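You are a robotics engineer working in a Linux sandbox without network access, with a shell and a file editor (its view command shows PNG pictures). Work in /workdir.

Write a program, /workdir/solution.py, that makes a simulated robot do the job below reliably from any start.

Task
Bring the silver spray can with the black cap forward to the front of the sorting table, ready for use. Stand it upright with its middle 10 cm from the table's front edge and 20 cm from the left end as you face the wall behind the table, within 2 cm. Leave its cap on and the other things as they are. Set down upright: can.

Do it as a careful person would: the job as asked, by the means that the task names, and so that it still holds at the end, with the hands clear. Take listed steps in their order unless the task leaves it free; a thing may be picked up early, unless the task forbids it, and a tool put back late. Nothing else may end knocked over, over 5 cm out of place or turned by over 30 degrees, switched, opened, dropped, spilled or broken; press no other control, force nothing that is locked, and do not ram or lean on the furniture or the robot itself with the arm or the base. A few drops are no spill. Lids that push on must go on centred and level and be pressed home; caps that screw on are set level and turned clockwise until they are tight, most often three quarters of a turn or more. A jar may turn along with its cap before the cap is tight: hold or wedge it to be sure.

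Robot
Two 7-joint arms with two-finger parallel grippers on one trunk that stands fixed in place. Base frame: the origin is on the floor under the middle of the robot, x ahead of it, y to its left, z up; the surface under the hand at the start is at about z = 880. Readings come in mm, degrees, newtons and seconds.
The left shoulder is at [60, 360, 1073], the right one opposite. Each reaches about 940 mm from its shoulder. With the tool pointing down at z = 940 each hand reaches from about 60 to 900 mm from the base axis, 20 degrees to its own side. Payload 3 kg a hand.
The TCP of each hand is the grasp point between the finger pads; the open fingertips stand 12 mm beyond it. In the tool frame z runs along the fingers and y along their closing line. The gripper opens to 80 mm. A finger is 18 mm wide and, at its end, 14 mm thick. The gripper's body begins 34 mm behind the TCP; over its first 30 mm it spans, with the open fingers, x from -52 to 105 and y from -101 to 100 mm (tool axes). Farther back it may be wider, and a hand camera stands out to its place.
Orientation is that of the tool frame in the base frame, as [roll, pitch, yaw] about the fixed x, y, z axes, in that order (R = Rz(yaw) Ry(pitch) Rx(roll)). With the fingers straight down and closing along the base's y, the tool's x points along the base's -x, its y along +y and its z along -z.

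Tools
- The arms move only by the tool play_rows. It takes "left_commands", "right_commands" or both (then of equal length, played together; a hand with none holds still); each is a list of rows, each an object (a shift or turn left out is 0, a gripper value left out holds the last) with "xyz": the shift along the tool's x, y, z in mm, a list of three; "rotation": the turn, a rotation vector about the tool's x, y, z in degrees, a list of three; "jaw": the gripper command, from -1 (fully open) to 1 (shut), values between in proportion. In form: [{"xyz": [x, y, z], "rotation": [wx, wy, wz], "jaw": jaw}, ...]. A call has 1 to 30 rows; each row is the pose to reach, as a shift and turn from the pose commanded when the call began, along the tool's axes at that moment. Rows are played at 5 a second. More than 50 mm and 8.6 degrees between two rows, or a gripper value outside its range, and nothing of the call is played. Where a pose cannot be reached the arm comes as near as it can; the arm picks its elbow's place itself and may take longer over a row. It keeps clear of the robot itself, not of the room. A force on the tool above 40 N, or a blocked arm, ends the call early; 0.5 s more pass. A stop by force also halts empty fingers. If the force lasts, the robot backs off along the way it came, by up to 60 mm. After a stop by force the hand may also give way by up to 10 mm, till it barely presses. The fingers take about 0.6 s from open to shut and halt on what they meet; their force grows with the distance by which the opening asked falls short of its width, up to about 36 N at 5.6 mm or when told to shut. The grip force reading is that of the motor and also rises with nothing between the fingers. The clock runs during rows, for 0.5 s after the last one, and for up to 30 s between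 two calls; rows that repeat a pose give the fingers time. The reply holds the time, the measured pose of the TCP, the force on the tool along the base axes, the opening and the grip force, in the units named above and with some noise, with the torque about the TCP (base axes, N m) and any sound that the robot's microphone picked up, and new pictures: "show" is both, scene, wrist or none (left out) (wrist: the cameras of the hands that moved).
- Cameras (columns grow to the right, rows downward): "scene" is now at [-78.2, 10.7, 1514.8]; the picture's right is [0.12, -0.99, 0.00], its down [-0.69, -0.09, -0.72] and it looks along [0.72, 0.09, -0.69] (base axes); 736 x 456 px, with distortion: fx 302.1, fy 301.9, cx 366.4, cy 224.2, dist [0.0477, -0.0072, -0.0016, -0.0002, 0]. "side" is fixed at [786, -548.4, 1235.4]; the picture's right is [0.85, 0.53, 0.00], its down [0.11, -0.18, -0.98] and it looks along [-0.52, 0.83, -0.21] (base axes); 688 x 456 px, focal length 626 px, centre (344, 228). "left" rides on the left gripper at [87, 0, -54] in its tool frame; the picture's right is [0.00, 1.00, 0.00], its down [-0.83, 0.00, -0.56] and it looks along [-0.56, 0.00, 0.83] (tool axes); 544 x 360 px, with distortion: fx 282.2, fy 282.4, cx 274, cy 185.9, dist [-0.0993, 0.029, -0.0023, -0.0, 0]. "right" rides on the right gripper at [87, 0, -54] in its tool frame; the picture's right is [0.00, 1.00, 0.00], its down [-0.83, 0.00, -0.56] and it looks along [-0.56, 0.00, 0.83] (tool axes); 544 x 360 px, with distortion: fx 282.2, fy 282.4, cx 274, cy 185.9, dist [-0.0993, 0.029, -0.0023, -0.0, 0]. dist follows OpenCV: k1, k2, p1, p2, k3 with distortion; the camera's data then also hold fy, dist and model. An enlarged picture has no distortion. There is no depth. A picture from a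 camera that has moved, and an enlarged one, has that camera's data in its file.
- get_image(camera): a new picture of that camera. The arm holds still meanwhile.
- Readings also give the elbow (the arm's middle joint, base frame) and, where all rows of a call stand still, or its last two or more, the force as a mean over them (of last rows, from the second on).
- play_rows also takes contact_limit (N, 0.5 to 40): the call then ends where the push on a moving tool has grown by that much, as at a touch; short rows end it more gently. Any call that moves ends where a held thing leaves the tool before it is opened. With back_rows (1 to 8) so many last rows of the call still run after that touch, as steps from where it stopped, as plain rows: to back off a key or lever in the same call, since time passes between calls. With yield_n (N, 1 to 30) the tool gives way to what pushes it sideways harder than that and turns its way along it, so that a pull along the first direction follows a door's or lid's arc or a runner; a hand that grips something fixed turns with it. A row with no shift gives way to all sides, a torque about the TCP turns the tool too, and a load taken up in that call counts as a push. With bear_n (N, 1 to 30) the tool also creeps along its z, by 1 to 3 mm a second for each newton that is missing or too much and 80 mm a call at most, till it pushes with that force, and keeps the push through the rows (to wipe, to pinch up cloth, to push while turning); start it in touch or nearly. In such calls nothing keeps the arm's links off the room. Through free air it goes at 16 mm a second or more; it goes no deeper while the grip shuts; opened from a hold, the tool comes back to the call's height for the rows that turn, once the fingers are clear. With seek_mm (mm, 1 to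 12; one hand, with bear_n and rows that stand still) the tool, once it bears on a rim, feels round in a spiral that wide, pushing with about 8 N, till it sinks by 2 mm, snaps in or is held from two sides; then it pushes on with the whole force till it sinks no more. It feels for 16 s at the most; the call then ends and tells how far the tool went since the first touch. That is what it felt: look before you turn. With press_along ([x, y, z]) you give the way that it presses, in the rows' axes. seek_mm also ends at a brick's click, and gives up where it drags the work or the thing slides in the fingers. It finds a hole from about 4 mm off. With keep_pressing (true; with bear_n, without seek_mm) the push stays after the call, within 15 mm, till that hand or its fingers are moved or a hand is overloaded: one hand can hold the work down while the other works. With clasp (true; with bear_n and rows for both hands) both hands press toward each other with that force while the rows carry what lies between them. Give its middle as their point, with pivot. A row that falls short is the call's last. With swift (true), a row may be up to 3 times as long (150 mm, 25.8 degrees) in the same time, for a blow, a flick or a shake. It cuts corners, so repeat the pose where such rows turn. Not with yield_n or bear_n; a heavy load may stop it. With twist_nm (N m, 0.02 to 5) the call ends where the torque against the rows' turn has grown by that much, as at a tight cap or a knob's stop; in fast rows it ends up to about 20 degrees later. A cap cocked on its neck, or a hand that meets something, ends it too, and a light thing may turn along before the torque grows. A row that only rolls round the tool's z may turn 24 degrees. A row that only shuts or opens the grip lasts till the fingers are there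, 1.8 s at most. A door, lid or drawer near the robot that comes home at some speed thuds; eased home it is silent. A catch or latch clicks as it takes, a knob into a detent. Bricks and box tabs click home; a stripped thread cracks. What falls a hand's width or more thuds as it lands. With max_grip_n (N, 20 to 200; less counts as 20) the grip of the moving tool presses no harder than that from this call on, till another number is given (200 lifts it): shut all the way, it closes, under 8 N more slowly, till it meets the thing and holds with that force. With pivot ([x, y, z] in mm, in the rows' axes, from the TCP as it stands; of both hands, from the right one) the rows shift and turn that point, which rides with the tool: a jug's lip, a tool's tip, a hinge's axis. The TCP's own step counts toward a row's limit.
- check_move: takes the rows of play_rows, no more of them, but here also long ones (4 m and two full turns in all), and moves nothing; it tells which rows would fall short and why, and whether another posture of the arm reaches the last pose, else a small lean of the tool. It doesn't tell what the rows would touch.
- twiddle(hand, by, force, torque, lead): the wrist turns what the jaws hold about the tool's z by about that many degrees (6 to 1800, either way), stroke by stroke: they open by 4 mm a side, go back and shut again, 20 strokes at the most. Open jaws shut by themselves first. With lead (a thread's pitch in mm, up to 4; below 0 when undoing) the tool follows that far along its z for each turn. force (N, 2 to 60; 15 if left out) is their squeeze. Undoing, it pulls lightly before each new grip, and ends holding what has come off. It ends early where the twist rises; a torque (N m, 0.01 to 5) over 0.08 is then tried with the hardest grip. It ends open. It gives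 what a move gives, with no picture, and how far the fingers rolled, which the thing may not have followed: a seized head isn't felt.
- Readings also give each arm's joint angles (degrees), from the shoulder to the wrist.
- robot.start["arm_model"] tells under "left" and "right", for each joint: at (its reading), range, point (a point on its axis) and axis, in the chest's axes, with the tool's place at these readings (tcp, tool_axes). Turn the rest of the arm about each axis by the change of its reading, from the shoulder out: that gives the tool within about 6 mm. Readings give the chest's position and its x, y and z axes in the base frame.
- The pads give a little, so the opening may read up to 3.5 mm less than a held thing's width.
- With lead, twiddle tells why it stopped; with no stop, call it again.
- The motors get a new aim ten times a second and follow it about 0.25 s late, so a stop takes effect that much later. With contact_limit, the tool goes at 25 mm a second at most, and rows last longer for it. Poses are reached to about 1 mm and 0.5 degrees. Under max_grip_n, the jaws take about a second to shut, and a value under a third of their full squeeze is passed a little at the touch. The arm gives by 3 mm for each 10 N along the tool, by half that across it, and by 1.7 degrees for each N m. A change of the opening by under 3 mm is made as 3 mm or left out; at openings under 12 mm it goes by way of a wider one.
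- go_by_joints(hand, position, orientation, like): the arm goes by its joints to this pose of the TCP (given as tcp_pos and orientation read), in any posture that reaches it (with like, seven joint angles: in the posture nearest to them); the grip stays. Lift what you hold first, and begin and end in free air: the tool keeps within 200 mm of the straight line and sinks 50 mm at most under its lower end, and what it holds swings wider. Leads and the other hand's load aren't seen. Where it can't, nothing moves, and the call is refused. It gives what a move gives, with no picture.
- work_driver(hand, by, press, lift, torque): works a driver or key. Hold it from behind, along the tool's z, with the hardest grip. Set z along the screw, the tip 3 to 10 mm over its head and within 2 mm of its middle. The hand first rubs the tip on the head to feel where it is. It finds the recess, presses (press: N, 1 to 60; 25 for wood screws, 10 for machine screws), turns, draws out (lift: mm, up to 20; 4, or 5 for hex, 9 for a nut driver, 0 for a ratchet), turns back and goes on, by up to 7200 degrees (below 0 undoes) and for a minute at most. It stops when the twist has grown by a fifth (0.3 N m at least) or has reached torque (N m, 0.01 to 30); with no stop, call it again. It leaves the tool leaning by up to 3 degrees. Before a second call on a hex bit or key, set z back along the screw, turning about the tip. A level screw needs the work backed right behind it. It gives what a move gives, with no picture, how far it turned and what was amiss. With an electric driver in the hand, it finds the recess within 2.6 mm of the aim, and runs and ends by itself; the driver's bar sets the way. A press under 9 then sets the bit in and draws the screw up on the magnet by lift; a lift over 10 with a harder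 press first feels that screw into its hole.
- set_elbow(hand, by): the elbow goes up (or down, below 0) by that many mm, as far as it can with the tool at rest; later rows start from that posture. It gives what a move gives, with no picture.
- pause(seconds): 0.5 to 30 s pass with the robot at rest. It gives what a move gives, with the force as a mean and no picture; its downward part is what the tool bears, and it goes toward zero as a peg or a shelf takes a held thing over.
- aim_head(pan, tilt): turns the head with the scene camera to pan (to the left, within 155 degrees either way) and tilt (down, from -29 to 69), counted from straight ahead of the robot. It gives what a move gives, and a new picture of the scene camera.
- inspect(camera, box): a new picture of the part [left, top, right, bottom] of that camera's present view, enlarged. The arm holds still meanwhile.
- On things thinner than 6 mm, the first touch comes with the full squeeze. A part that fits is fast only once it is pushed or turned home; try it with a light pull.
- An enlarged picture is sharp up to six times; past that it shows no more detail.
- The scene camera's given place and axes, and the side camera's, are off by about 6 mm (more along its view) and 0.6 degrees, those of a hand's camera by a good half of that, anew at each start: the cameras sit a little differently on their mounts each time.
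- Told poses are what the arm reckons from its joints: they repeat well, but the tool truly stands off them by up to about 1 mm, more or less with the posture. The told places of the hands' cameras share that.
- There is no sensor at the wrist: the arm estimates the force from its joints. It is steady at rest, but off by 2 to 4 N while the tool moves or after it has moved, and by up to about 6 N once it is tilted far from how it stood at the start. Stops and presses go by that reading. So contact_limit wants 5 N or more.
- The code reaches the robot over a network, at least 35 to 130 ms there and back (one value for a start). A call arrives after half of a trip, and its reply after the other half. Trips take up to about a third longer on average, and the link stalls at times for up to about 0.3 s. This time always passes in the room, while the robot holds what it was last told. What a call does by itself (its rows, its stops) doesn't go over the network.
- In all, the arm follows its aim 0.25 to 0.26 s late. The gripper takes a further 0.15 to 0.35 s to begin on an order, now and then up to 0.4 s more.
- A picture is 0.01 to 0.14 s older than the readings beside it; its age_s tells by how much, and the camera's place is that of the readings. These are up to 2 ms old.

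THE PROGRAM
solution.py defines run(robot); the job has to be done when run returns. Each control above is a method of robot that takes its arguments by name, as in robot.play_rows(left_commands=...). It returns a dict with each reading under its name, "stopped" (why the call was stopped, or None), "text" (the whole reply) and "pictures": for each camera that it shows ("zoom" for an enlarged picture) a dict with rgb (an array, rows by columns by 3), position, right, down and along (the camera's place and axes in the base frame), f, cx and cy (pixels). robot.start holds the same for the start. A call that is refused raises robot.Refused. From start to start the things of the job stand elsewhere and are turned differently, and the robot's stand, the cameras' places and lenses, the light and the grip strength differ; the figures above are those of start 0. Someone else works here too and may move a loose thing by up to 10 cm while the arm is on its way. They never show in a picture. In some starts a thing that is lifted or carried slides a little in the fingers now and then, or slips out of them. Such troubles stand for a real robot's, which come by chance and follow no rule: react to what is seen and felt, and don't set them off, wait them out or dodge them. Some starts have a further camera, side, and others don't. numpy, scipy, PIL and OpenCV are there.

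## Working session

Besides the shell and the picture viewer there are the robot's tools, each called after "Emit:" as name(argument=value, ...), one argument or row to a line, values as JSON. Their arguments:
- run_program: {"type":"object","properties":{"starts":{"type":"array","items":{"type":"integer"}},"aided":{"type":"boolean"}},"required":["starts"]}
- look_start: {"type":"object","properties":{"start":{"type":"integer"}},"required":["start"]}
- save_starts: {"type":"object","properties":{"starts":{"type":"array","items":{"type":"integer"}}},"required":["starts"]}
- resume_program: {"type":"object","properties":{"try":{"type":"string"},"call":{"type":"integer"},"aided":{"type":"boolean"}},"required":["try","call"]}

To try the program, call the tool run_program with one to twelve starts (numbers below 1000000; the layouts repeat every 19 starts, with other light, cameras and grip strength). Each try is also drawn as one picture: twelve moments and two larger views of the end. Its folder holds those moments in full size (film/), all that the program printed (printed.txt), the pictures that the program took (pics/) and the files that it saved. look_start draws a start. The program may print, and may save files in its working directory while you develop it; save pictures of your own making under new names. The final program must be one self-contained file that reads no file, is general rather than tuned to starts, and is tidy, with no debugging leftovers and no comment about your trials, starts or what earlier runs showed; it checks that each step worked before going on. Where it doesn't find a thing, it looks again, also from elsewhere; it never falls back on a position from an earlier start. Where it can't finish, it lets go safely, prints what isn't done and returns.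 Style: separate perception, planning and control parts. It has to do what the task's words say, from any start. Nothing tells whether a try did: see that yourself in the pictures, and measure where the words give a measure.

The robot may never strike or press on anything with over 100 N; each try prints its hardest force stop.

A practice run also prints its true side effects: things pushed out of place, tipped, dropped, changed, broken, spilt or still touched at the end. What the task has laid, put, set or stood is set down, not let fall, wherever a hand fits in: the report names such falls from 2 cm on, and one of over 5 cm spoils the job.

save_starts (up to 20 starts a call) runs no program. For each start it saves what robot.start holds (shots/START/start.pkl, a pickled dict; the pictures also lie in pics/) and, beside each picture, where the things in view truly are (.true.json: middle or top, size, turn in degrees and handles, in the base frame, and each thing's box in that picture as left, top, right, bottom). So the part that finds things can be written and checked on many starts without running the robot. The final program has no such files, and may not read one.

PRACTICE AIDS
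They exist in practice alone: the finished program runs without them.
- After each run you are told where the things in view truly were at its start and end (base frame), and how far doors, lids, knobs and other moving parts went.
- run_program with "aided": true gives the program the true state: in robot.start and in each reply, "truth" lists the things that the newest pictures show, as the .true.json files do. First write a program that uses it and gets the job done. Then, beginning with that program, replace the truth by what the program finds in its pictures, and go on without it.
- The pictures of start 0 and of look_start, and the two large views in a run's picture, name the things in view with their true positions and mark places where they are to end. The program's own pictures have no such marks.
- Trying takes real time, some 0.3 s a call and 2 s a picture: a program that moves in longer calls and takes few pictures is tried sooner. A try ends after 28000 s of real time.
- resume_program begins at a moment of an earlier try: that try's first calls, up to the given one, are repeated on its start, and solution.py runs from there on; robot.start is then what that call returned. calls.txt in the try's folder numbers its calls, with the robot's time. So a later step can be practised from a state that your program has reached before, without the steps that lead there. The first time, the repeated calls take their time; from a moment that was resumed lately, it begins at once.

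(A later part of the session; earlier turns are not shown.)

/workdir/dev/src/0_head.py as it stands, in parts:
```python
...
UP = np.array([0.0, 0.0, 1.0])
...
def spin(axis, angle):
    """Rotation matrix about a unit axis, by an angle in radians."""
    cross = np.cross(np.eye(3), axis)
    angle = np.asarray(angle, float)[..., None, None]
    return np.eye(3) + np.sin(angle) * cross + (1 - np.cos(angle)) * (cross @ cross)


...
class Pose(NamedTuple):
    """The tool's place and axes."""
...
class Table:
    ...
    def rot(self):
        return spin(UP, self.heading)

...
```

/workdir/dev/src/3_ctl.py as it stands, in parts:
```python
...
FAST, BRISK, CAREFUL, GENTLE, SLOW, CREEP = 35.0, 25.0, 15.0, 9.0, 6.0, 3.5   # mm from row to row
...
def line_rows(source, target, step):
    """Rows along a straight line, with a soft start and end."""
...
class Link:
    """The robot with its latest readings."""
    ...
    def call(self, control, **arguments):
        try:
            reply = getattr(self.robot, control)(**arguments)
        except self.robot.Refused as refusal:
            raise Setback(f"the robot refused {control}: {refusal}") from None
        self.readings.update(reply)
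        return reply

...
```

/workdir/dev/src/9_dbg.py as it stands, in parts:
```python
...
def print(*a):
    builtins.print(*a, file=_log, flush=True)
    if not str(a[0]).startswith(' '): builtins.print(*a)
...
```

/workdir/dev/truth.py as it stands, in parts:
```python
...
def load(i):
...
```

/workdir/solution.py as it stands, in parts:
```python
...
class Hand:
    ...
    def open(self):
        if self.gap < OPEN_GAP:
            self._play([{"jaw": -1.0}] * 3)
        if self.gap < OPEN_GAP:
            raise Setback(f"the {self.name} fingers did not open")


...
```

View /workdir/runs/017_start123456/film.png

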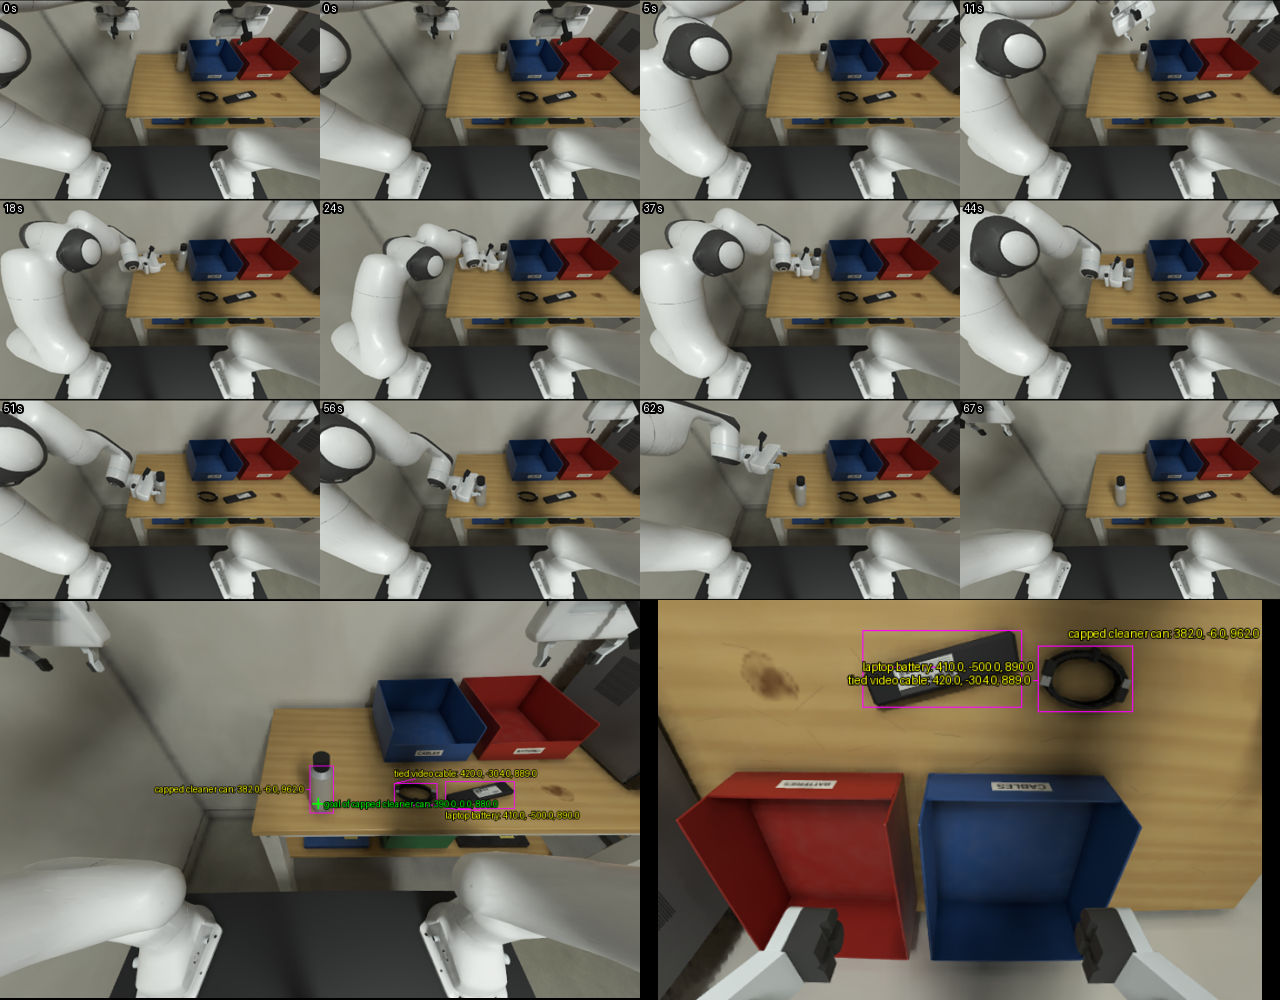

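```bash
cd /workdir/runs/017_start123456; cat calls.txt | tr '\n' ';'; echo; ls; ls pics | grep png | tr '\n' ' '; python3 - <<'E'
import json,glob
for f in sorted(glob.glob('pics/*_left.json')):
    d=json.load(open(f)); print(f,d['position'],[round(x,2) for x in d['along']])
E
cat /workdir/dev/src/9_dbg.py; cat /workdir/dev/build.sh; cp /workdir/solution.py /workdir/dev/final_v1.py
```

```text
1 0.3 s get_image;2 1.6 s go_by_joints;3 3.2 s go_by_joints;4 3.3 s get_image;5 5.5 s go_by_joints;6 5.6 s get_image;7 5.8 s get_image;8 11.3 s go_by_joints;9 13.1 s go_by_joints;10 14.9 s go_by_joints;11 15.0 s get_image;12 17.8 s play_rows;13 17.9 s get_image;14 19.4 s play_rows;15 19.6 s get_image;16 21.1 s play_rows;17 21.2 s get_image;18 22.5 s play_rows;19 22.7 s get_image;20 24.2 s play_rows;21 24.3 s get_image;22 25.4 s play_rows;23 25.6 s get_image;24 27.3 s play_rows;25 27.4 s get_image;26 29.4 s play_rows;27 29.5 s get_image;28 31.8 s play_rows;29 31.9 s get_image;30 34.2 s play_rows;31 34.3 s get_image;32 36.6 s play_rows;33 36.7 s get_image;34 39.0 s play_rows;35 39.1 s get_image;36 41.4 s play_rows;37 41.5 s get_image;38 43.8 s play_rows;39 44.0 s get_image;40 46.2 s play_rows;41 46.4 s get_image;42 48.7 s play_rows;43 48.8 s get_image;44 51.1 s play_rows;45 51.2 s get_image;46 52.9 s play_rows;47 54.0 s play_rows;48 55.3 s play_rows;49 56.4 s play_rows;50 58.0 s play_rows;51 60.3 s play_rows;52 62.5 s play_rows;53 62.6 s get_image;54 64.9 s go_by_joints;55 67.0 s go_by_joints;
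calls.txt
film
film.png
pics
printed.txt
solution.py
000_left.png 000_right.png 000_scene.png 000_side.png 001_scene.png 004_left.png 007_left.png 008_left.png 013_left.png 016_left.png 018_left.png 020_left.png 022_left.png 025_left.png 027_left.png 029_left.png 032_left.png 034_left.png 036_left.png 039_left.png 041_left.png 043_left.png 046_left.png 048_left.png 050_left.png 053_left.png 063_left.png pics/000_left.json [500.2, 194.6, 1245.8] [0.56, -0.0, -0.83]
pics/004_left.json [358.7, 108.7, 1283.3] [0.01, 0.0, -1.0]
pics/007_left.json [489.7, -23.6, 1325.0] [0.56, 0.01, -0.83]
pics/008_left.json [489.8, -23.4, 1324.8] [0.56, 0.01, -0.83]
pics/013_left.json [648.0, 31.7, 1262.3] [0.22, -0.79, -0.57]
pics/016_left.json [656.6, 36.3, 1083.0] [0.22, -0.8, -0.56]
pics/018_left.json [665.6, -2.3, 1080.8] [0.22, -0.79, -0.57]
pics/020_left.json [674.3, -38.1, 1081.1] [0.22, -0.79, -0.57]
pics/022_left.json [682.7, -64.3, 1080.1] [0.22, -0.8, -0.56]
pics/025_left.json [688.8, -87.3, 1080.2] [0.22, -0.8, -0.56]
pics/027_left.json [694.5, -110.6, 1079.5] [0.22, -0.79, -0.57]
pics/029_left.json [693.8, -110.2, 1079.5] [0.22, -0.79, -0.57]
pics/032_left.json [694.6, -107.0, 1105.6] [0.22, -0.8, -0.55]
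pics/034_left.json [662.2, -89.6, 1106.4] [0.17, -0.82, -0.55]
pics/036_left.json [628.2, -71.3, 1106.2] [0.13, -0.82, -0.55]
pics/039_left.json [596.2, -53.8, 1106.0] [0.07, -0.82, -0.56]
pics/041_left.json [563.6, -36.2, 1106.5] [0.03, -0.83, -0.56]
pics/043_left.json [530.7, -17.8, 1106.2] [-0.02, -0.83, -0.55]
pics/046_left.json [497.4, -1.7, 1106.4] [-0.07, -0.83, -0.55]
pics/048_left.json [465.2, 16.1, 1107.0] [-0.12, -0.82, -0.56]
pics/050_left.json [431.7, 32.1, 1106.9] [-0.16, -0.81, -0.56]
pics/053_left.json [399.1, 48.8, 1107.3] [-0.21, -0.8, -0.57]
pics/063_left.json [425.1, 136.1, 1259.1] [-0.22, -0.81, -0.54]


np.set_printoptions(precision=1, suppress=True, linewidth=200)
_job = [None]
Can.middle = property(lambda c: c.foot + NECK_H / 2 * c.axis)
import builtins
_log = open('log.txt', 'w')
def print(*a):
    builtins.print(*a, file=_log, flush=True)
    if not str(a[0]).startswith(' '): builtins.print(*a)
def _truth():
    T = {t['name']: t for t in _job[0].link.readings.get('truth', [])}
    t = T.get('capped cleaner can')
    return (np.array(t['centre']), t['tilt']) if t else (np.full(3, np.nan), None)
def _wrap(name, show):
    f = globals()[name]
    def g(*a, **k):
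        r = f(*a, **k); print(' ', name, show(r, *a, **k)); return r
    globals()[name] = g
def _can(r, *a, **k):
    c, t = _truth()
    return r[0] and '%s tilt %.1f s %.2f err %s truetilt %s' % (r[0].middle, r[0].tilt, r[1], r[0].middle - c, t)
_fit = fit_standing_can
def _sight(self, expected, leeway, f=Job.sight_can):
    global fit_standing_can
    _wrap('fit_standing_can', _can)
    try: return f(self, expected, leeway)
    finally: fit_standing_can = _fit
Job.sight_can = _sight
_wrap('find_standing_can', _can); _wrap('fit_held_can', lambda r, v, tool, g: (_can(r), tool.rot.T @ (r[0].foot - tool.pos), _job[0].worker.gap))
for _n in ('rough_table', 'measure_corner', 'measure_surroundings'):
    _wrap(_n, lambda t, *a: t and '%s %.2f deg depth %.0f bins %.0f %.0f' % (t.corner, np.degrees(t.heading), t.depth, t.bins_front, t.bins_left))
_wrap('plan_grip', lambda p, *a: p and (p.hand, round(p.merit), round(np.degrees(np.arctan2(p.grip_rot[1, 2], p.grip_rot[0, 2]))), np.degrees(p.hover_joints).round()))
_call = Link.call
def _logged(self, control, **k):
    r = _call(self, control, **k)
    if control in ('play_rows', 'go_by_joints'):
        h = _job[0].hands[k.get('hand') or ('left' if 'left_commands' in k else 'right')]
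        tb = _job[0].table
        print('     ', r.get('time_s'), h.name[0], 'J' if 'like' in k else 'R', h.pose.pos, np.degrees(h.joints).round(), self.readings[h.name + '_ft_force'], h.gap,
              tb and 'clr %.0f' % clearance(h.model, h.joints[None], tb)[0], r['stopped'] or '', 'off %.0f' % abs(np.degrees(h.joints) - k['like']).max() if 'like' in k else '', r.get('sound', ''))
    return r
Link.call = _logged
def run(robot):
    _job[0] = Job(robot); _job[0].run()
    print(' mounts', [(h.mount, round(h.mount_likeness, 2)) for h in _job[0].hands.values()])
    print('END', _job[0].table and _job[0].table.goal, _truth())
#!/bin/bash
cd /workdir/dev/src; cat 0_head.py 1_see.py 2_plan.py 3_ctl.py 4_job.py "$@" > /workdir/solution.py; python3 -m py_compile /workdir/solution.py; rm -rf /workdir/__pycache__
```

```bash
cd /workdir/dev && ./build.sh 9_dbg.py
```

```text
(no output)
```

Emit:
run_program(
  starts=[123456],
  aided=true,
)

```text
start 123456: the program ran to its end; ended at 509 s after 371 calls; force stops 0; side effects: can tipped; picture: runs/018_start123456/film.png
truly, at the start (base frame, mm): capped cleaner can middle [706.0, -165.0, 962.0], turned 139.0 degrees; can cap middle [706.0, -165.0, 1063.0], turned 139.0 degrees; tied video cable middle [420.0, -304.0, 889.0], turned -100.0 degrees; laptop battery middle [410.0, -500.0, 890.0], turned -75.0 degrees; parts bin middle [730.0, -380.0, 950.0], turned -90.0 degrees
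truly, at the end (base frame, mm): capped cleaner can middle [345.0, -91.0, 912.0], turned 154.0 degrees; laptop battery middle [410.0, -500.0, 890.0], turned -75.0 degrees; tied video cable middle [420.0, -304.0, 889.0], turned -100.0 degrees
Setback: stopped in row 6 (left hand): the held thing left the tool; the commanded pose is now the measured one.
Setback: no standing can is in sight.
Setback: no standing can is in sight.
Setback: no standing can is in sight.
Setback: no standing can is in sight.
Setback: no standing can is in sight.
Setback: no standing can is in sight.
Setback: no standing can is in sight.
Setback: no standing can is in sight.
Setback: no standing can is in sight.
Setback: no standing can is in sight.
Setback: no standing can is in sight.
Setback: no standing can is in sight.
Setback: no standing can is in sight.
Setback: no standing can is in sight.
Setback: no standing can is in sight.
Setback: no standing can is in sight.
Setback: no standing can is in sight.
Setback: no standing can is in sight.
Setback: no standing can is in sight.
Not done: the can was not seen standing upright at its place.
END [385.7  -4.3 880. ] (array([345., -91., 912.]), 90)
```

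```bash
cd /workdir/dev && ./build.sh && cmp /workdir/solution.py final_v1.py; tail -n 42 /workdir/runs/018_start123456/log.txt | cut -c1-200
```

```text
  find_standing_can [ 307.9 -453.1  962.5] tilt 0.0 s 0.10 err [ -37.1 -362.1   50.5] truetilt 90
  find_standing_can [ 312.1 -448.8  962.5] tilt 0.0 s 0.10 err [ -32.9 -357.8   50.5] truetilt 90
Setback: no standing can is in sight.
  find_standing_can [915.9  58.  962.5] tilt 0.0 s 0.17 err [570.9 149.   50.5] truetilt 90
  find_standing_can [ 310.9 -451.8  962.5] tilt 0.0 s 0.10 err [ -34.1 -360.8   50.5] truetilt 90
      466.4 l J [ 558.3  258.7 1317.3] [22. -7. -8. 90. -5. 96. 16.] [1.5, -1.8, -0.5] 79.7 clr 254  off 1 
      468.0 l J [ 575.1  -23.1 1270.3] [34. 20.  3. 62. -1. 98. 38.] [0.7, -0.8, -1.1] 79.7 clr 235  off 3 
  find_standing_can [832.6 171.3 962.5] tilt 0.0 s 0.25 err [487.6 262.3  50.5] truetilt 90
      471.1 l J [ 386.5  -24.4 1270.1] [39. -9. 10. 99.  1. 90. 49.] [-0.3, 0.1, -0.3] 79.7 clr 215  off 1 
  find_standing_can [ 299.2 -146.3  962.5] tilt 0.0 s 0.26 err [-45.8 -55.3  50.5] truetilt 90
      473.2 l J [ 485.4  116.6 1270.2] [ 15. -12.  13. 102.   3.  89.  28.] [0.4, -2.2, -0.3] 79.7 clr 216  off 0 
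  find_standing_can [774.2 -67.5 962.5] tilt 0.0 s 0.11 err [429.2  23.5  50.5] truetilt 90
      475.8 l J [ 387.5 -204.2 1270.4] [ 47.  24.  20.  57.  -8. 100.  64.] [2.9, -0.3, -0.4] 79.7 clr 54  off 0 
  find_standing_can [897.1 175.4 962.5] tilt 0.0 s 0.34 err [552.1 266.4  50.5] truetilt 90
      478.0 l J [ 525.8  139.3 1322. ] [23. -5.  6. 88. -9. 96. 29.] [1.5, -3.2, 1.1] 79.7 clr 232  off 7 
      479.9 l J [ 419.7  470.3 1280.3] [ 11. -34. -19. 118. -10.  94.  -6.] [1.5, -2.4, 0.5] 79.7 clr 214  off 2 
  find_standing_can [ 312.2 -450.1  962.5] tilt 0.0 s 0.10 err [ -32.8 -359.1   50.5] truetilt 90
  find_standing_can [ 310.8 -445.4  962.5] tilt 0.0 s 0.12 err [ -34.2 -354.4   50.5] truetilt 90
  find_standing_can [ 307.9 -444.8  962.5] tilt 0.0 s 0.10 err [ -37.1 -353.8   50.5] truetilt 90
  find_standing_can [ 310.1 -441.   962.5] tilt 0.0 s 0.10 err [ -34.9 -350.    50.5] truetilt 90
Setback: no standing can is in sight.
  find_standing_can [919.8  60.5 962.5] tilt 0.0 s 0.17 err [574.8 151.5  50.5] truetilt 90
  find_standing_can [ 310.  -441.   962.5] tilt 0.0 s 0.11 err [ -35.  -350.    50.5] truetilt 90
      489.6 l J [ 557.9  259.  1317.9] [21. -7. -7. 90. -5. 96. 15.] [2.4, -1.8, -1.0] 79.7 clr 253  off 2 
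      491.2 l J [ 575.1  -22.1 1269.6] [33. 20.  5. 62. -2. 98. 38.] [0.8, 0.5, -0.1] 79.7 clr 236  off 5 
  find_standing_can [833.4 173.4 962.5] tilt 0.0 s 0.26 err [488.4 264.4  50.5] truetilt 90
      494.3 l J [ 386.3  -23.8 1269.6] [ 38.  -9.  10. 100.   2.  90.  48.] [0.2, -1.0, 0.9] 79.7 clr 214  off 2 
  find_standing_can [639.6 161.4 962.5] tilt 0.0 s 0.26 err [294.6 252.4  50.5] truetilt 90
      496.4 l J [ 484.8  117.1 1269.5] [ 15. -12.  13. 102.   3.  89.  28.] [2.3, -2.5, -0.4] 79.7 clr 216  off 0 
  find_standing_can [768.2 -66.  962.5] tilt 0.0 s 0.11 err [423.2  25.   50.5] truetilt 90
      499.0 l J [ 387.2 -205.  1270.4] [ 47.  24.  19.  57.  -8. 100.  64.] [1.0, 0.7, 1.0] 79.7 clr 53  off 1 
  find_standing_can [896.9 172.3 962.5] tilt 0.0 s 0.34 err [551.9 263.3  50.5] truetilt 90
      501.4 l J [ 526.6  138.5 1322. ] [23. -5.  5. 87. -9. 97. 29.] [-1.2, -1.3, -1.8] 79.7 clr 234  off 6 
      503.3 l J [ 420.   471.  1279.9] [ 11. -33. -19. 118. -10.  94.  -6.] [-0.1, -1.6, 0.1] 79.7 clr 212  off 1 
  find_standing_can [ 310.7 -451.8  962.5] tilt 0.0 s 0.10 err [ -34.3 -360.8   50.5] truetilt 90
  find_standing_can [ 310.6 -446.4  962.5] tilt 0.0 s 0.12 err [ -34.4 -355.4   50.5] truetilt 90
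  find_standing_can [ 307.7 -453.4  962.5] tilt 0.0 s 0.09 err [ -37.3 -362.4   50.5] truetilt 90
  find_standing_can [ 310.2 -441.   962.5] tilt 0.0 s 0.10 err [ -34.8 -350.    50.5] truetilt 90
Setback: no standing can is in sight.
Not done: the can was not seen standing upright at its place.
 mounts [(array([-0.3,  1.1, -4.3]), np.float32(0.96)), (array([ 2.2, -0.1,  1.8]), np.float32(0.87))]
END [385.7  -4.3 880. ] (array([345., -91., 912.]), 90)
```

```bash
cd /workdir/runs/018_start123456; head -n 62 log.txt | cut -c1-260; ls pics | grep png | head -40 | tr '\n' ' '
```

```text
  rough_table [279.8 186.9 880. ] 1.00 deg depth inf bins inf -inf
      1.7 r J [ 419.7 -470.3 1280.1] [ -5. -31.  -8. 118.  -4.  93. -13.] [-0.5, 0.6, -0.1] 79.9 None  off 1 
      3.3 l J [ 401.5  108.9 1189.9] [  6.  -6.  20. 106.  18. 110.  28.] [2.1, -2.0, -0.7] 79.9 None  off 4 
  measure_corner [284.3 194.9 880. ] 0.41 deg depth inf bins inf -inf
      5.6 l J [ 575.6  -23.  1270.1] [24. 21. 18. 62. -6. 98. 40.] [-0.6, 0.2, -1.0] 79.9 None  off 1 
  measure_surroundings [284.3 194.9 880. ] 0.41 deg depth 634 bins 277 -433
  find_standing_can [ 703.6 -167.9  962.5] tilt 0.0 s 0.74 err [-2.4 -2.9  0.5] truetilt 0
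  plan_grip ('left', 66, -75, array([ 24.,  13.,  -1., 109., 113.,  59.,  52.]))
  plan_grip ('right', 51, -50, array([  -6.,   38.,   71.,  104., -112.,  124.,  -62.]))
      11.4 l J [ 540.6  -94.5 1226. ] [23. 18. 13. 77. 33. 85. 44.] [2.3, -1.9, 0.2] 79.9 clr 197  off 1 
      13.2 l J [ 579.1 -104.5 1219.4] [24. 16.  5. 93. 73. 72. 48.] [0.8, -4.3, -1.1] 79.9 clr 209  off 0 
      15.0 l J [ 663.1  -20.1 1174.9] [ 22.  13.   1. 109. 112.  58.  52.] [3.8, -5.3, 0.4] 79.9 clr 170  off 2 
  fit_standing_can [ 711.4 -163.6  968.1] tilt 0.0 s 0.75 err [5.4 1.4 6.1] truetilt 0
      17.9 l R [670.2 -16.6 996.3] [ 20.  30.   0. 110. 119.  67.  35.] [5.4, -1.9, 0.1] 79.9 clr 58   
  fit_standing_can [ 710.5 -164.2  966.3] tilt 0.0 s 0.72 err [4.5 0.8 4.3] truetilt 0
      19.5 l R [680.6 -55.  993.3] [ 22.  34.   2. 103. 120.  64.  35.] [5.4, -1.7, -1.2] 79.9 clr 55   
  fit_standing_can [ 709.9 -164.   966.1] tilt 0.0 s 0.73 err [3.9 1.  4.1] truetilt 0
      21.2 l R [689.1 -89.  993.6] [ 24.  37.   3.  98. 122.  61.  36.] [3.4, -2.3, -0.1] 79.9 clr 56   
  fit_standing_can [ 709.3 -163.5  965.6] tilt 0.0 s 0.73 err [3.3 1.5 3.6] truetilt 0
      22.6 l R [ 696.7 -116.8  993.2] [ 26.  40.   4.  92. 122.  58.  37.] [1.8, -2.5, -0.2] 79.9 clr 56   
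  fit_standing_can [ 709.3 -162.8  965.8] tilt 0.0 s 0.70 err [3.3 2.2 3.8] truetilt 0
      24.1 l R [ 703.5 -140.9  993.1] [ 27.  43.   4.  87. 122.  55.  38.] [3.1, -2.8, 0.0] 79.9 clr 55   
  fit_standing_can [ 708.7 -164.   965.2] tilt 0.0 s 0.66 err [2.7 1.  3.2] truetilt 0
      25.4 l R [ 707.5 -160.9  992.7] [ 29.  46.   5.  83. 123.  53.  38.] [6.7, -1.9, -0.5] 79.9 clr 47   
  fit_standing_can [ 708.6 -163.2  965.1] tilt 0.0 s 0.68 err [2.6 1.8 3.1] truetilt 0
      27.2 l R [ 707.3 -160.8  992.2] [ 29.  46.   5.  83. 123.  53.  38.] [5.6, -1.9, 0.3] 62.6 clr 47   
  fit_held_can ('[ 708.9 -163.2  964.9] tilt 0.4 s 0.68 err [2.9 1.8 1.9] truetilt 0', array([-109.8,   -0.9,    1.7]), 62.6)
      29.3 l R [ 708.3 -160.6 1019.7] [ 30.  43.   4.  84. 123.  53.  41.] [4.0, -3.4, -4.5] 62.6 clr 47   
  fit_held_can ('[ 709.6 -162.7  991.9] tilt 0.2 s 0.67 err [2.6 2.3 1.9] truetilt 0', array([-110.3,   -0.8,    0.9]), 62.6)
      31.7 l R [ 672.  -142.1 1020.8] [ 28.  37.   4.  94. 121.  58.  39.] [5.1, -5.1, -4.2] 62.6 clr 68   
  fit_held_can ('[ 673.1 -144.7  992.8] tilt 0.1 s 0.68 err [2.1 1.3 2.8] truetilt 0', array([-110.5,   -0.4,    1.6]), 62.6)
      34.1 l R [ 636.2 -125.4 1019.5] [ 26.  32.   5. 102. 119.  62.  37.] [6.9, -4.1, -3.6] 62.6 clr 82   
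  fit_held_can ('[ 637.9 -128.   992.4] tilt 0.6 s 0.68 err [2.9 2.  3.4] truetilt 0', array([-109.6,   -1.7,    2.4]), 62.6)
      36.6 l R [ 600.4 -106.9 1018.3] [ 25.  27.   6. 110. 117.  66.  36.] [4.6, -4.7, -2.1] 62.6 clr 81   
  fit_held_can ('[ 601.3 -109.3  991.2] tilt 0.0 s 0.68 err [3.3 1.7 3.2] truetilt 0', array([-109.6,   -1. ,    1.5]), 62.6)
      39.0 l R [ 564.9  -89.4 1020.4] [ 24.  23.   6. 117. 114.  69.  35.] [6.1, -5.9, -3.6] 62.6 clr 82   
  fit_held_can ('[565.7 -91.5 992.6] tilt 0.7 s 0.69 err [3.7 1.5 2.6] truetilt 1', array([-110.3,   -0.9,    0.8]), 62.6)
      41.4 l R [ 528.1  -72.4 1018.8] [ 22.  19.   6. 124. 112.  73.  33.] [3.3, -4.9, -4.3] 62.6 clr 80   
  fit_held_can ('[529.1 -75.6 992.4] tilt 0.9 s 0.69 err [3.1 0.4 3.4] truetilt 1', array([-108.9,   -1.3,    2.8]), 62.6)
      43.8 l R [ 492.6  -54.3 1018.8] [ 22.  15.   6. 130. 108.  76.  33.] [5.5, -4.2, -4.0] 62.6 clr 82   
  fit_held_can ('[493.  -56.4 991.4] tilt 0.9 s 0.65 err [3.  1.6 2.4] truetilt 1', array([-109.9,   -0.2,    0.8]), 62.6)
      46.2 l R [ 457.1  -36.7 1019.1] [ 20.  11.   6. 136. 105.  80.  31.] [5.3, -4.7, -3.6] 62.6 clr 81   
  fit_held_can ('[458.1 -39.3 991.9] tilt 0.5 s 0.67 err [3.1 0.7 1.9] truetilt 1', array([-109.7,   -1.3,    0.9]), 62.6)
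      48.6 l R [ 421.4  -19.1 1020.3] [ 20.   7.   6. 141. 102.  83.  31.] [4.2, -4.8, -4.3] 62.6 clr 81   
  fit_held_can ('[421.8 -21.6 991.8] tilt 0.3 s 0.66 err [3.8 1.4 1.8] truetilt 1', array([-111. ,   -1.6,    0.8]), 62.6)
      51.0 l R [ 385.7   -2.3 1020.7] [ 19.   4.   5. 146.  99.  86.  30.] [4.4, -5.2, 0.8] 38.3 clr 81 stopped in row 6 (left hand): the held thing left the tool; the commanded pose is now the measured one  
Setback: stopped in row 6 (left hand): the held thing left the tool; the commanded pose is now the measured one.
      54.1 l R [385.4  -2.  988.8] [ 19.   9.   5. 145.  99.  86.  26.] [4.6, -3.2, 2.7] 0.0 clr 49   
      56.4 l R [407.1  85.4 986.7] [ 11.   8.  -2. 146.  87.  93.  26.] [4.5, -5.4, 0.7] 0.0 clr 47   
      58.4 l R [ 407.8   85.4 1173.3] [ 11. -17.  -1. 146.  88.  94.  52.] [3.6, -3.3, -1.3] 0.0 clr 174   
      60.2 l R [ 407.6   85.5 1173.5] [ 11. -17.  -1. 146.  88.  94.  52.] [3.7, -3.1, -1.2] 79.7 clr 174   
  find_standing_can [333.2 -69.2 962.5] tilt 0.0 s 0.31 err [-11.8  21.8  50.5] truetilt 90
  find_standing_can [ 310.3 -446.2  962.5] tilt 0.0 s 0.10 err [ -34.7 -355.2   50.5] truetilt 90
      63.4 l J [ 465.9   23.8 1198.2] [ 16.   2.   7. 104.  44.  96.  44.] [0.3, -2.3, -0.9] 79.7 clr 254  off 8 
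      65.4 l J [ 575.4  -23.1 1269.4] [34. 20.  3. 62. -1. 98. 38.] [2.1, -1.1, -0.7] 79.7 clr 235  off 3 
  find_standing_can [855.3 185.8 962.5] tilt 0.0 s 0.24 err [510.3 276.8  50.5] truetilt 90
      67.9 l J [ 385.8  -24.1 1269.4] [ 39.  -9.   9. 100.   2.  89.  49.] [2.5, -2.5, -0.7] 79.7 clr 215  off 1 
  find_standing_can [ 298.2 -146.6  962.5] tilt 0.0 s 0.25 err [-46.8 -55.6  50.5] truetilt 90
      70.7 l J [ 485.1  115.6 1270. ] [ 16. -12.  12. 102.   3.  89.  28.] [1.9, -0.8, -0.7] 79.7 clr 216  off 1 
  find_standing_can [776.7 -69.4 962.5] tilt 0.0 s 0.11 err [431.7  21.6  50.5] truetilt 90
      74.1 l J [ 387.  -204.5 1269.8] [ 46.  24.  21.  57.  -9. 100.  64.] [1.2, -1.2, 0.8] 79.7 clr 54  off 1 
  find_standing_can [900.8 176.7 962.5] tilt 0.0 s 0.34 err [555.8 267.7  50.5] truetilt 90
000_left.png 000_right.png 000_scene.png 000_side.png 001_scene.png 004_left.png 007_left.png 008_left.png 013_left.png 016_left.png 018_left.png 020_left.png 022_left.png 025_left.png 027_left.png 029_left.png 032_left.png 034_left.png 036_left.png 039_left.png 041_left.png 043_left.png 046_left.png 048_left.png 050_left.png 058_left.png 059_scene.png 062_left.png 065_left.png 067_left.png 070_left.png 073_scene.png 074_scene.png 075_scene.png 076_scene.png 077_left.png 078_scene.png 081_left.png 084_left.png 086_left.png 
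```

View /workdir/runs/018_start123456/film.png

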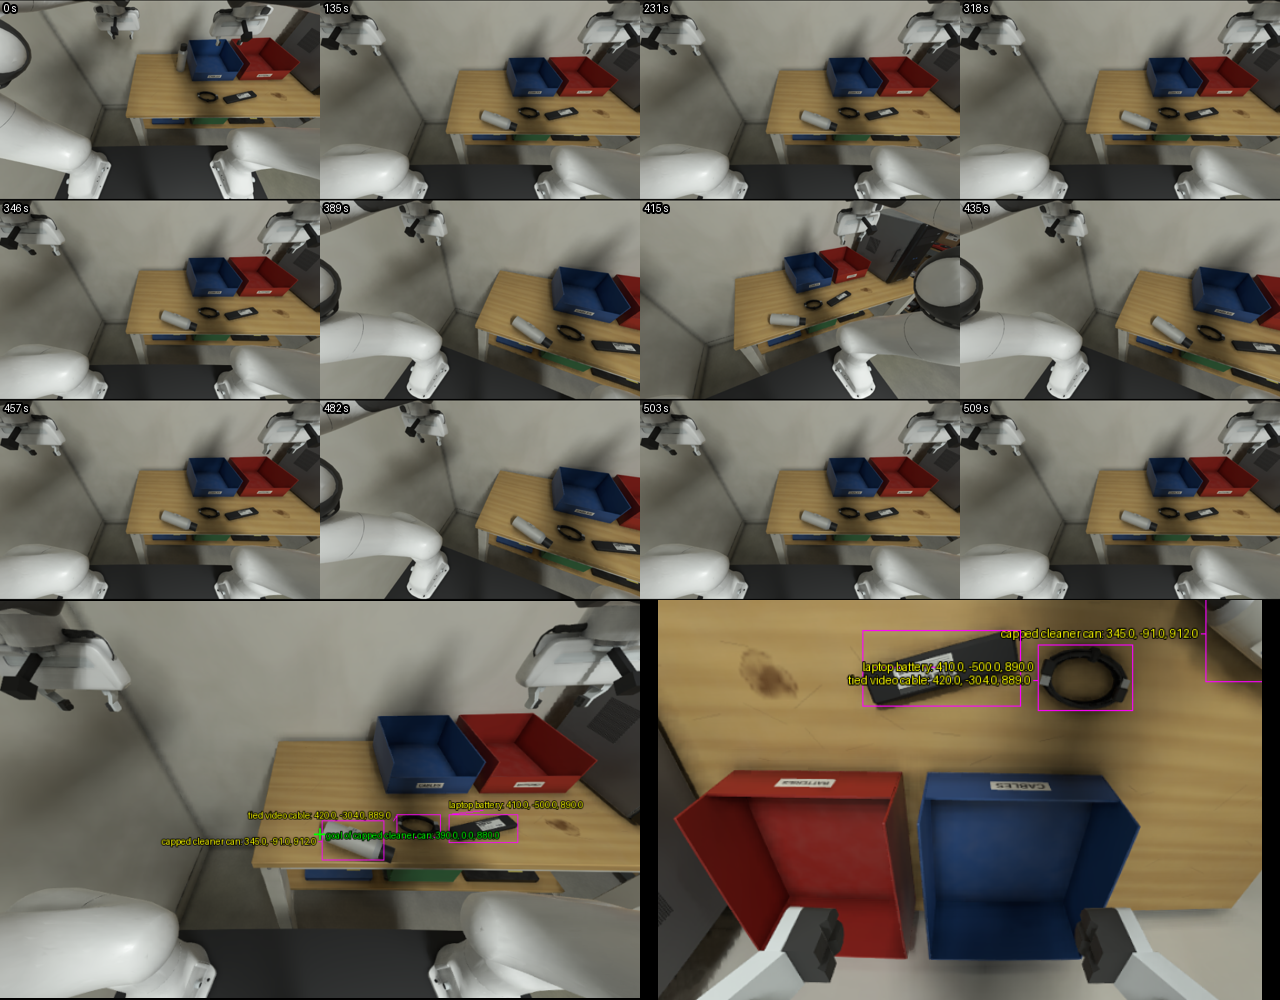

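```bash
cd /workdir/dev; sed -n 40,50p /workdir/runs/018_start123456/calls.txt; cat > src/9_probe.py <<'E'


def run(robot):
    link = Link(robot)
    def pose():
        r = link.readings
        return Pose(np.array(r['left_tcp_pos']), Rotation.from_euler('xyz', r['left_orientation'], degrees=True).as_matrix())
    def show(tag, r):
        T = {t['name']: t for t in r.get('truth', [])}.get('capped cleaner can')
        p = pose()
        print(tag, r['time_s'], p.pos, r['left_finger_gap'], r['left_finger_force'], r['left_ft_force'], r['stopped'], T and (T['centre'], T['tilt'], (p.rot.T @ (np.array(T['centre']) - p.pos)).round(1)))
    p = pose()
    tgt = Pose(np.array([385.7, -2.3, 1020.7]), spin(UP, np.radians(-3.3)) @ p.rot)
    rows = line_rows(p, tgt, GENTLE)
    import time
    time.sleep(WAIT)
    show('go', link.call('play_rows', left_commands=rows[:K], show='wrist'))
    for i in range(14):
        show('im', link.call('get_image', camera='left'))
K, WAIT = 4, 0.5
E
./build.sh 9_probe.py
```

```text
40 46.2 s play_rows
41 46.4 s get_image
42 48.6 s play_rows
43 48.8 s get_image
44 51.0 s play_rows
45 54.1 s play_rows
46 56.4 s play_rows
47 58.4 s play_rows
48 60.2 s play_rows
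49 60.4 s get_image
50 60.9 s get_image
```

Emit:
resume_program(
  try="018_start123456",
  call=43,
  aided=true,
)

```text
start 123456: the program crashed; ended at 51 s after 2 calls; force stops 0; side effects: can is still touched; picture: runs/019_start123456/film.png
truly, at the start (base frame, mm): capped cleaner can middle [706.0, -165.0, 962.0], turned 139.0 degrees; can cap middle [706.0, -165.0, 1063.0], turned 139.0 degrees; tied video cable middle [420.0, -304.0, 889.0], turned -100.0 degrees; laptop battery middle [410.0, -500.0, 890.0], turned -75.0 degrees; parts bin middle [730.0, -380.0, 950.0], turned -90.0 degrees
truly, at the end (base frame, mm): capped cleaner can middle [393.0, -12.0, 963.0], turned 112.0 degrees; can cap middle [392.0, -12.0, 1063.0], turned 112.0 degrees; tied video cable middle [420.0, -304.0, 889.0], turned -100.0 degrees; laptop battery middle [410.0, -500.0, 890.0], turned -75.0 degrees
go 50.7 [ 396.1   -7.4 1021.3] 63.2 28.9 [5.8, -4.5, -0.4] None ([393.0, -12.0, 963.0], 1, array([-58.4,   1.8,   4.5]))
Traceback (most recent call last):
  File "solution.py", line 1123, in run
    show('im', link.call('get_image', camera='left'))
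    ~~~~^^^^^^^^^^^^^^^^^^^^^^^^^^^^^^^^^^^^^^^^^^^^^
  File "solution.py", line 1115, in show
    print(tag, r['time_s'], p.pos, r['left_finger_gap'], r['left_finger_force'], r['left_ft_force'], r['stopped'], T and (T['centre'], T['tilt'], (p.rot.T @ (np.array(T['centre']) - p.pos)).round(1)))
               ~^^^^^^^^^^
KeyError: 'time_s'
```

```bash
cd /workdir/dev; sed -i "s/print(tag, r\['time_s'\], p.pos, r\['left_finger_gap'\], r\['left_finger_force'\], r\['left_ft_force'\], r\['stopped'\]/R = link.readings; print(tag, R['time_s'], p.pos, R['left_finger_gap'], R['left_finger_force'], R['left_ft_force'], r['stopped']/; s/range(14)/range(6)/; s/link.call('get_image', camera='left'))/link.call('play_rows', left_commands=[{}], show='wrist'))/; s/^K, WAIT = .*/K, WAIT = 6, 0.5/" src/9_probe.py; ./build.sh 9_probe.py
```

```text
(no output)
```

Emit:
resume_program(
  try="018_start123456",
  call=43,
  aided=true,
)

```text
start 123456: the program ran to its end; ended at 56 s after 7 calls; force stops 0; side effects: can is still touched; picture: runs/020_start123456/film.png
truly, at the start (base frame, mm): capped cleaner can middle [706.0, -165.0, 962.0], turned 139.0 degrees; can cap middle [706.0, -165.0, 1063.0], turned 139.0 degrees; tied video cable middle [420.0, -304.0, 889.0], turned -100.0 degrees; laptop battery middle [410.0, -500.0, 890.0], turned -75.0 degrees; parts bin middle [730.0, -380.0, 950.0], turned -90.0 degrees
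truly, at the end (base frame, mm): capped cleaner can middle [382.0, -6.0, 991.0], turned 109.0 degrees; can cap middle [383.0, -5.0, 1092.0], turned 109.0 degrees; tied video cable middle [420.0, -304.0, 889.0], turned -100.0 degrees; laptop battery middle [410.0, -500.0, 890.0], turned -75.0 degrees
go 51.1 [ 385.6   -2.4 1021.1] 62.6 29.4 [4.7, -6.0, -2.0] None ([382.0, -6.0, 992.0], 1, array([-29.1,   2.5,   4.1]))
im 52.0 [ 385.6   -2.5 1020.9] 62.6 29.8 [4.6, -5.9, -1.9] None ([382.0, -6.0, 991.0], 1, array([-29.9,   2.6,   4. ]))
im 52.8 [ 385.6   -2.5 1020.9] 62.6 30.0 [4.7, -5.9, -1.8] None ([382.0, -6.0, 991.0], 1, array([-29.9,   2.5,   4. ]))
im 53.7 [ 385.6   -2.4 1020.9] 62.6 30.2 [4.7, -5.9, -1.8] None ([382.0, -6.0, 991.0], 1, array([-29.9,   2.5,   4.1]))
im 54.5 [ 385.6   -2.5 1020.9] 62.6 30.6 [4.6, -6.0, -1.8] None ([382.0, -6.0, 991.0], 1, array([-29.9,   2.5,   4. ]))
im 55.4 [ 385.6   -2.5 1020.9] 62.6 30.2 [4.6, -5.8, -1.7] None ([382.0, -6.0, 991.0], 1, array([-29.9,   2.5,   4. ]))
im 56.2 [ 385.6   -2.5 1020.9] 62.6 29.9 [4.7, -5.8, -1.9] None ([382.0, -6.0, 991.0], 1, array([-29.9,   2.5,   4. ]))
```

```bash
cd /workdir/dev; ./build.sh; cat > drift.py <<'E'
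import glob,re,numpy as np
ev=[]
for f in sorted(glob.glob('/workdir/runs/0*/log.txt')):
    L=open(f).read().splitlines(); prev=None; poses=[]
    for i,l in enumerate(L):
        m=re.match(r'\s+([\d.]+) ([lr]) R \[([^\]]*)\]',l)
        if m: poses.append(np.array(m[3].split(),float))
        m=re.search(r"fit_held_can.*tilt ([\d.]+) s.*truetilt (\w+)', array\(\[([^\]]*)\]\), ([\d.]+)",l)
        if m:
            cur=np.array(m[3].split(','),float)
            if prev is not None and cur[0]<prev[0]-6:
                print(f.split('/')[3],'prev',prev,'cur',cur,'tilt',m[1],m[2],'gap',m[4],'move',(poses[-1]-poses[-2]).round())
            prev=cur
        if l.startswith('Setback'):
            prev=None
            if 'slid' not in l and 'no standing' not in l: print(f.split('/')[3],l[:90])
E
python3 drift.py | cut -c1-170
```

```text
007_start0 Setback: the left arm has no clear way.
007_start0 Setback: the left arm has no clear way.
007_start0 Setback: the left arm has no clear way.
007_start0 Setback: the left arm has no clear way.
007_start0 Setback: the left arm has no clear way.
007_start0 Setback: the left arm has no clear way.
007_start0 Setback: the left arm has no clear way.
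007_start0 Setback: the left arm has no clear way.
007_start0 Setback: the left arm has no clear way.
007_start0 Setback: the left arm has no clear way.
007_start0 Setback: the left arm has no clear way.
007_start0 Setback: the left arm has no clear way.
007_start14 prev [-119.3    0.6    3.3] cur [-1.477e+02  1.000e-01  1.050e+01] tilt 0.4 1 gap 62.7 move [-66. -61.   1.]
007_start14 Setback: the left hand was stopped: stopped in row 9 (left hand): the held thing left the 
007_start2 prev [-119.9    0.     0.7] cur [-131.6    0.6    4.6] tilt 2.9 2 gap 62.9 move [-1.  1. 28.]
007_start2 Setback: the can is not seen in the fingers.
007_start2 prev [-120.1    0.3    1.8] cur [-130.7    3.9   36.4] tilt 12.3 7 gap 63.9 move [-75.  26.   0.]
007_start2 Setback: the can is not seen in the fingers.
007_start6 Setback: the left arm has no clear way.
007_start6 Setback: the left arm has no clear way.
007_start6 Setback: the left arm has no clear way.
007_start6 Setback: the left arm has no clear way.
007_start6 Setback: the left arm has no clear way.
007_start6 Setback: the left arm has no clear way.
007_start6 Setback: the left arm has no clear way.
007_start6 Setback: the left arm has no clear way.
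007_start6 Setback: the left arm has no clear way.
007_start6 Setback: the left arm has no clear way.
007_start6 Setback: the left arm has no clear way.
007_start6 Setback: the left arm has no clear way.
008_start6 prev [-110.6   -2.2    0.4] cur [-122.    -1.2    1.1] tilt 0.4 1 gap 63.2 move [-2.  2. 27.]
009_start43 prev [-109.4   -1.2    4.2] cur [-135.8   -6.9   21. ] tilt 4.1 4 gap 63.6 move [-27. -18.   2.]
009_start43 prev [-110.3    0.4    6.1] cur [-132.5    0.6    0. ] tilt 0.6 0 gap 63.0 move [ 2. -0. 27.]
009_start43 prev [-109.5   -0.4    1.7] cur [-137.3   -0.8   -0.5] tilt 1.0 1 gap 65.1 move [-19. -13.   2.]
009_start47 prev [-110.5    0.2    5.3] cur [-136.6   -1.2   -3.3] tilt 1.3 0 gap 63.0 move [ 2. -0. 27.]
009_start47 prev [-112.    -0.2   -2.3] cur [-137.4   -1.3    2. ] tilt 1.3 2 gap 63.2 move [-4.  0. 28.]
009_start47 prev [-1.101e+02 -1.000e-01  2.600e+00] cur [-137.5   -1.    14.9] tilt 0.7 0 gap 62.6 move [-36.  -6.   2.]
009_start47 prev [-110.2   -1.    -0.6] cur [-136.5   -1.1   -1.9] tilt 0.5 0 gap 63.6 move [-39.  -7.   0.]
009_start50 prev [-110.1   -0.     2.8] cur [-138.5   -0.5    7.2] tilt 0.3 1 gap 63.6 move [-40.  -8.   2.]
009_start53 Setback: the can is not where it was seen before.
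010_start101 prev [-109.9    1.5    3.8] cur [-136.6   -4.     5.3] tilt 3.4 1 gap 63.0 move [ 0. -2. 26.]
010_start101 prev [-109.6    0.     1.5] cur [-136.5   -3.3    3.2] tilt 3.8 0 gap 62.3 move [-37.   1.   1.]
010_start101 prev [-1.102e+02  1.000e-01  1.300e+00] cur [-137.2    1.     3.8] tilt 1.1 0 gap 62.6 move [-38.   0.  -0.]
010_start101 prev [-109.9    1.6    0.6] cur [-126.9    0.8    1.6] tilt 0.2 0 gap 62.8 move [-1. -1. 27.]
010_start404 prev [-111.1   -1.5    1.1] cur [-122.8   -0.2    3.1] tilt 0.9 1 gap 63.2 move [-1.  0. 26.]
010_start404 prev [-111.1   -0.7    2.3] cur [-132.1   -0.6    4. ] tilt 0.8 0 gap 63.2 move [-1.  1. 26.]
010_start404 prev [-111.3   -1.     0.7] cur [-130.8    1.3    1.3] tilt 1.1 2 gap 63.2 move [-2.  1. 27.]
010_start56 prev [-110.7   -0.5    2.2] cur [-129.3   -1.6    0.7] tilt 0.4 0 gap 63.0 move [ 0.  0. 27.]
011_start2003 prev [-110.2    1.2    2.1] cur [-129.6   -3.2    3.9] tilt 2.0 2 gap 63.3 move [-0. -2. 26.]
011_start2003 prev [-109.7   -0.     1.7] cur [-134.8   10.4    8.7] tilt 4.3 4 gap 64.0 move [-18.  31.   1.]
011_start2006 prev [-110.4   -1.1    1.2] cur [-136.6   -3.3    8.6] tilt 1.1 1 gap 63.3 move [-34.  12.   1.]
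011_start2006 prev [-110.2   -0.9    1.6] cur [-123.7   -0.5    3.6] tilt 0.4 1 gap 62.9 move [-0.  2. 27.]
011_start2012 prev [-109.5   -0.     1.2] cur [-136.     3.1    8.8] tilt 1.8 2 gap 62.7 move [-24.  26.   2.]
011_start2012 prev [-1.102e+02 -1.000e-01  1.000e-01] cur [-120.6   -0.8    0.8] tilt 0.4 0 gap 63.4 move [  0.  -0. -17.]
012_start101 prev [-110.    -1.1    1.6] cur [-131.4   -9.1  -16.3] tilt 7.8 1 gap 62.8 move [ 0.  1. 27.]
012_start101 prev [-110.2   -0.2    2. ] cur [-136.3    0.5    8.7] tilt 0.8 1 gap 62.6 move [-40.   2.   0.]
012_start101 prev [-109.2    1.     2.3] cur [-134.1    7.9  -17.6] tilt 8.6 0 gap 62.8 move [-37.   2.   1.]
012_start101 prev [-109.7    1.2    4.2] cur [-138.3    3.4   -0.8] tilt 3.1 0 gap 63.2 move [-37.   2.   0.]
012_start3004 prev [-110.6    1.5    0.4] cur [-136.9   -5.7    0.5] tilt 2.9 3 gap 63.8 move [-35.  11.   1.]
012_start3004 prev [-110.3    0.8   -2.9] cur [-121.2    1.3   -1. ] tilt 0.9 0 gap 63.1 move [ -0.  -1. -16.]
012_start3008 prev [-109.7   -0.8    3.7] cur [-129.    -1.1    2.4] tilt 0.1 1 gap 63.2 move [ 1.  0. 25.]
012_start3008 prev [-110.7   -1.8    0. ] cur [-126.6   -0.5   -0.8] tilt 0.7 1 gap 63.2 move [-1.  2. 27.]
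012_start3008 prev [-110.2    0.3    0.2] cur [-136.4   -0.5   -1.1] tilt 2.2 1 gap 63.7 move [-37.   2.   1.]
012_start3009 prev [-110.3   -1.2    1.3] cur [-137.5   -4.8    8.2] tilt 2.0 2 gap 63.2 move [-26. -22.   1.]
012_start3009 prev [-110.    -0.9    3.2] cur [-136.8   -5.7   10. ] tilt 2.6 2 gap 63.8 move [-28. -23.   1.]
012_start43 prev [-109.9    0.2    3.7] cur [-136.5   -2.3   12.7] tilt 2.2 2 gap 63.6 move [-29. -18.   0.]
013_start14 Setback: the can is not where it was seen before.
013_start14 Setback: FAKE moved.
013_start14 Setback: FAKE moved.
013_start14 prev [-109.4   -0.5    4.6] cur [-136.6   -1.1    4.1] tilt 0.4 0 gap 63.3 move [ 1.  0. 27.]
013_start14 Setback: the can is not seen in the fingers.
013_start14 prev [-110.5   -1.1    3.8] cur [-1.33e+02 -1.00e-01  1.50e+00] tilt 0.6 1 gap 62.7 move [ 0.  1. 27.]
013_start17 Setback: the can is not where it was seen before.
013_start17 Setback: FAKE moved.
013_start17 Setback: FAKE moved.
013_start17 Setback: the can is not seen in the fingers.
013_start18 Setback: the can is not where it was seen before.
013_start18 Setback: FAKE moved.
013_start18 Setback: FAKE moved.
013_start18 Setback: the can is not seen in the fingers.
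013_start18 prev [-110.4    0.9    5.7] cur [-137.2   -2.7   12.8] tilt 2.3 3 gap 62.8 move [-34.  20.   2.]
013_start2 Setback: the can is not where it was seen before.
013_start2 Setback: FAKE moved.
013_start2 Setback: FAKE moved.
013_start2 Setback: the can is not seen in the fingers.
013_start2 prev [-109.7   -0.6    3.2] cur [-137.5    0.8    3.2] tilt 0.4 0 gap 63.9 move [-34.  12.   0.]
013_start6 Setback: the can is not where it was seen before.
013_start6 Setback: FAKE moved.
013_start6 Setback: FAKE moved.
013_start6 prev [-1.114e+02 -1.000e-01 -2.700e+00] cur [-1.357e+02 -1.000e-01 -1.900e+00] tilt 0.9 0 gap 63.2 move [-4. -0. 26.]
013_start6 prev [-111.2    0.2   -2.3] cur [-136.6   -0.6   -1.7] tilt 2.0 1 gap 62.2 move [-4.  0. 28.]
013_start6 Setback: the can is not seen in the fingers.
013_start9 Setback: the can is not where it was seen before.
013_start9 Setback: FAKE moved.
013_start9 Setback: FAKE moved.
013_start9 Setback: the can is not seen in the fingers.
014_start4001 prev [-109.7    0.5    2.7] cur [-136.1   -2.9   23.4] tilt 6.0 None gap 63.2 move [-35.  13.   2.]
014_start4002 prev [-109.6   -1.     3.3] cur [-137.6   -0.6   10. ] tilt 0.2 None gap 63.3 move [-37.  -9.   1.]
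014_start4003 prev [-109.6    0.4    0.2] cur [-136.1    2.1    1.8] tilt 0.8 None gap 63.1 move [-0.  1. 28.]
014_start4003 prev [-110.3   -1.4    0.8] cur [-135.9   -0.4   -0.4] tilt 0.6 None gap 62.7 move [ 2.  2. 27.]
018_start123456 Setback: stopped in row 6 (left hand): the held thing left the tool; the commanded pose is
```

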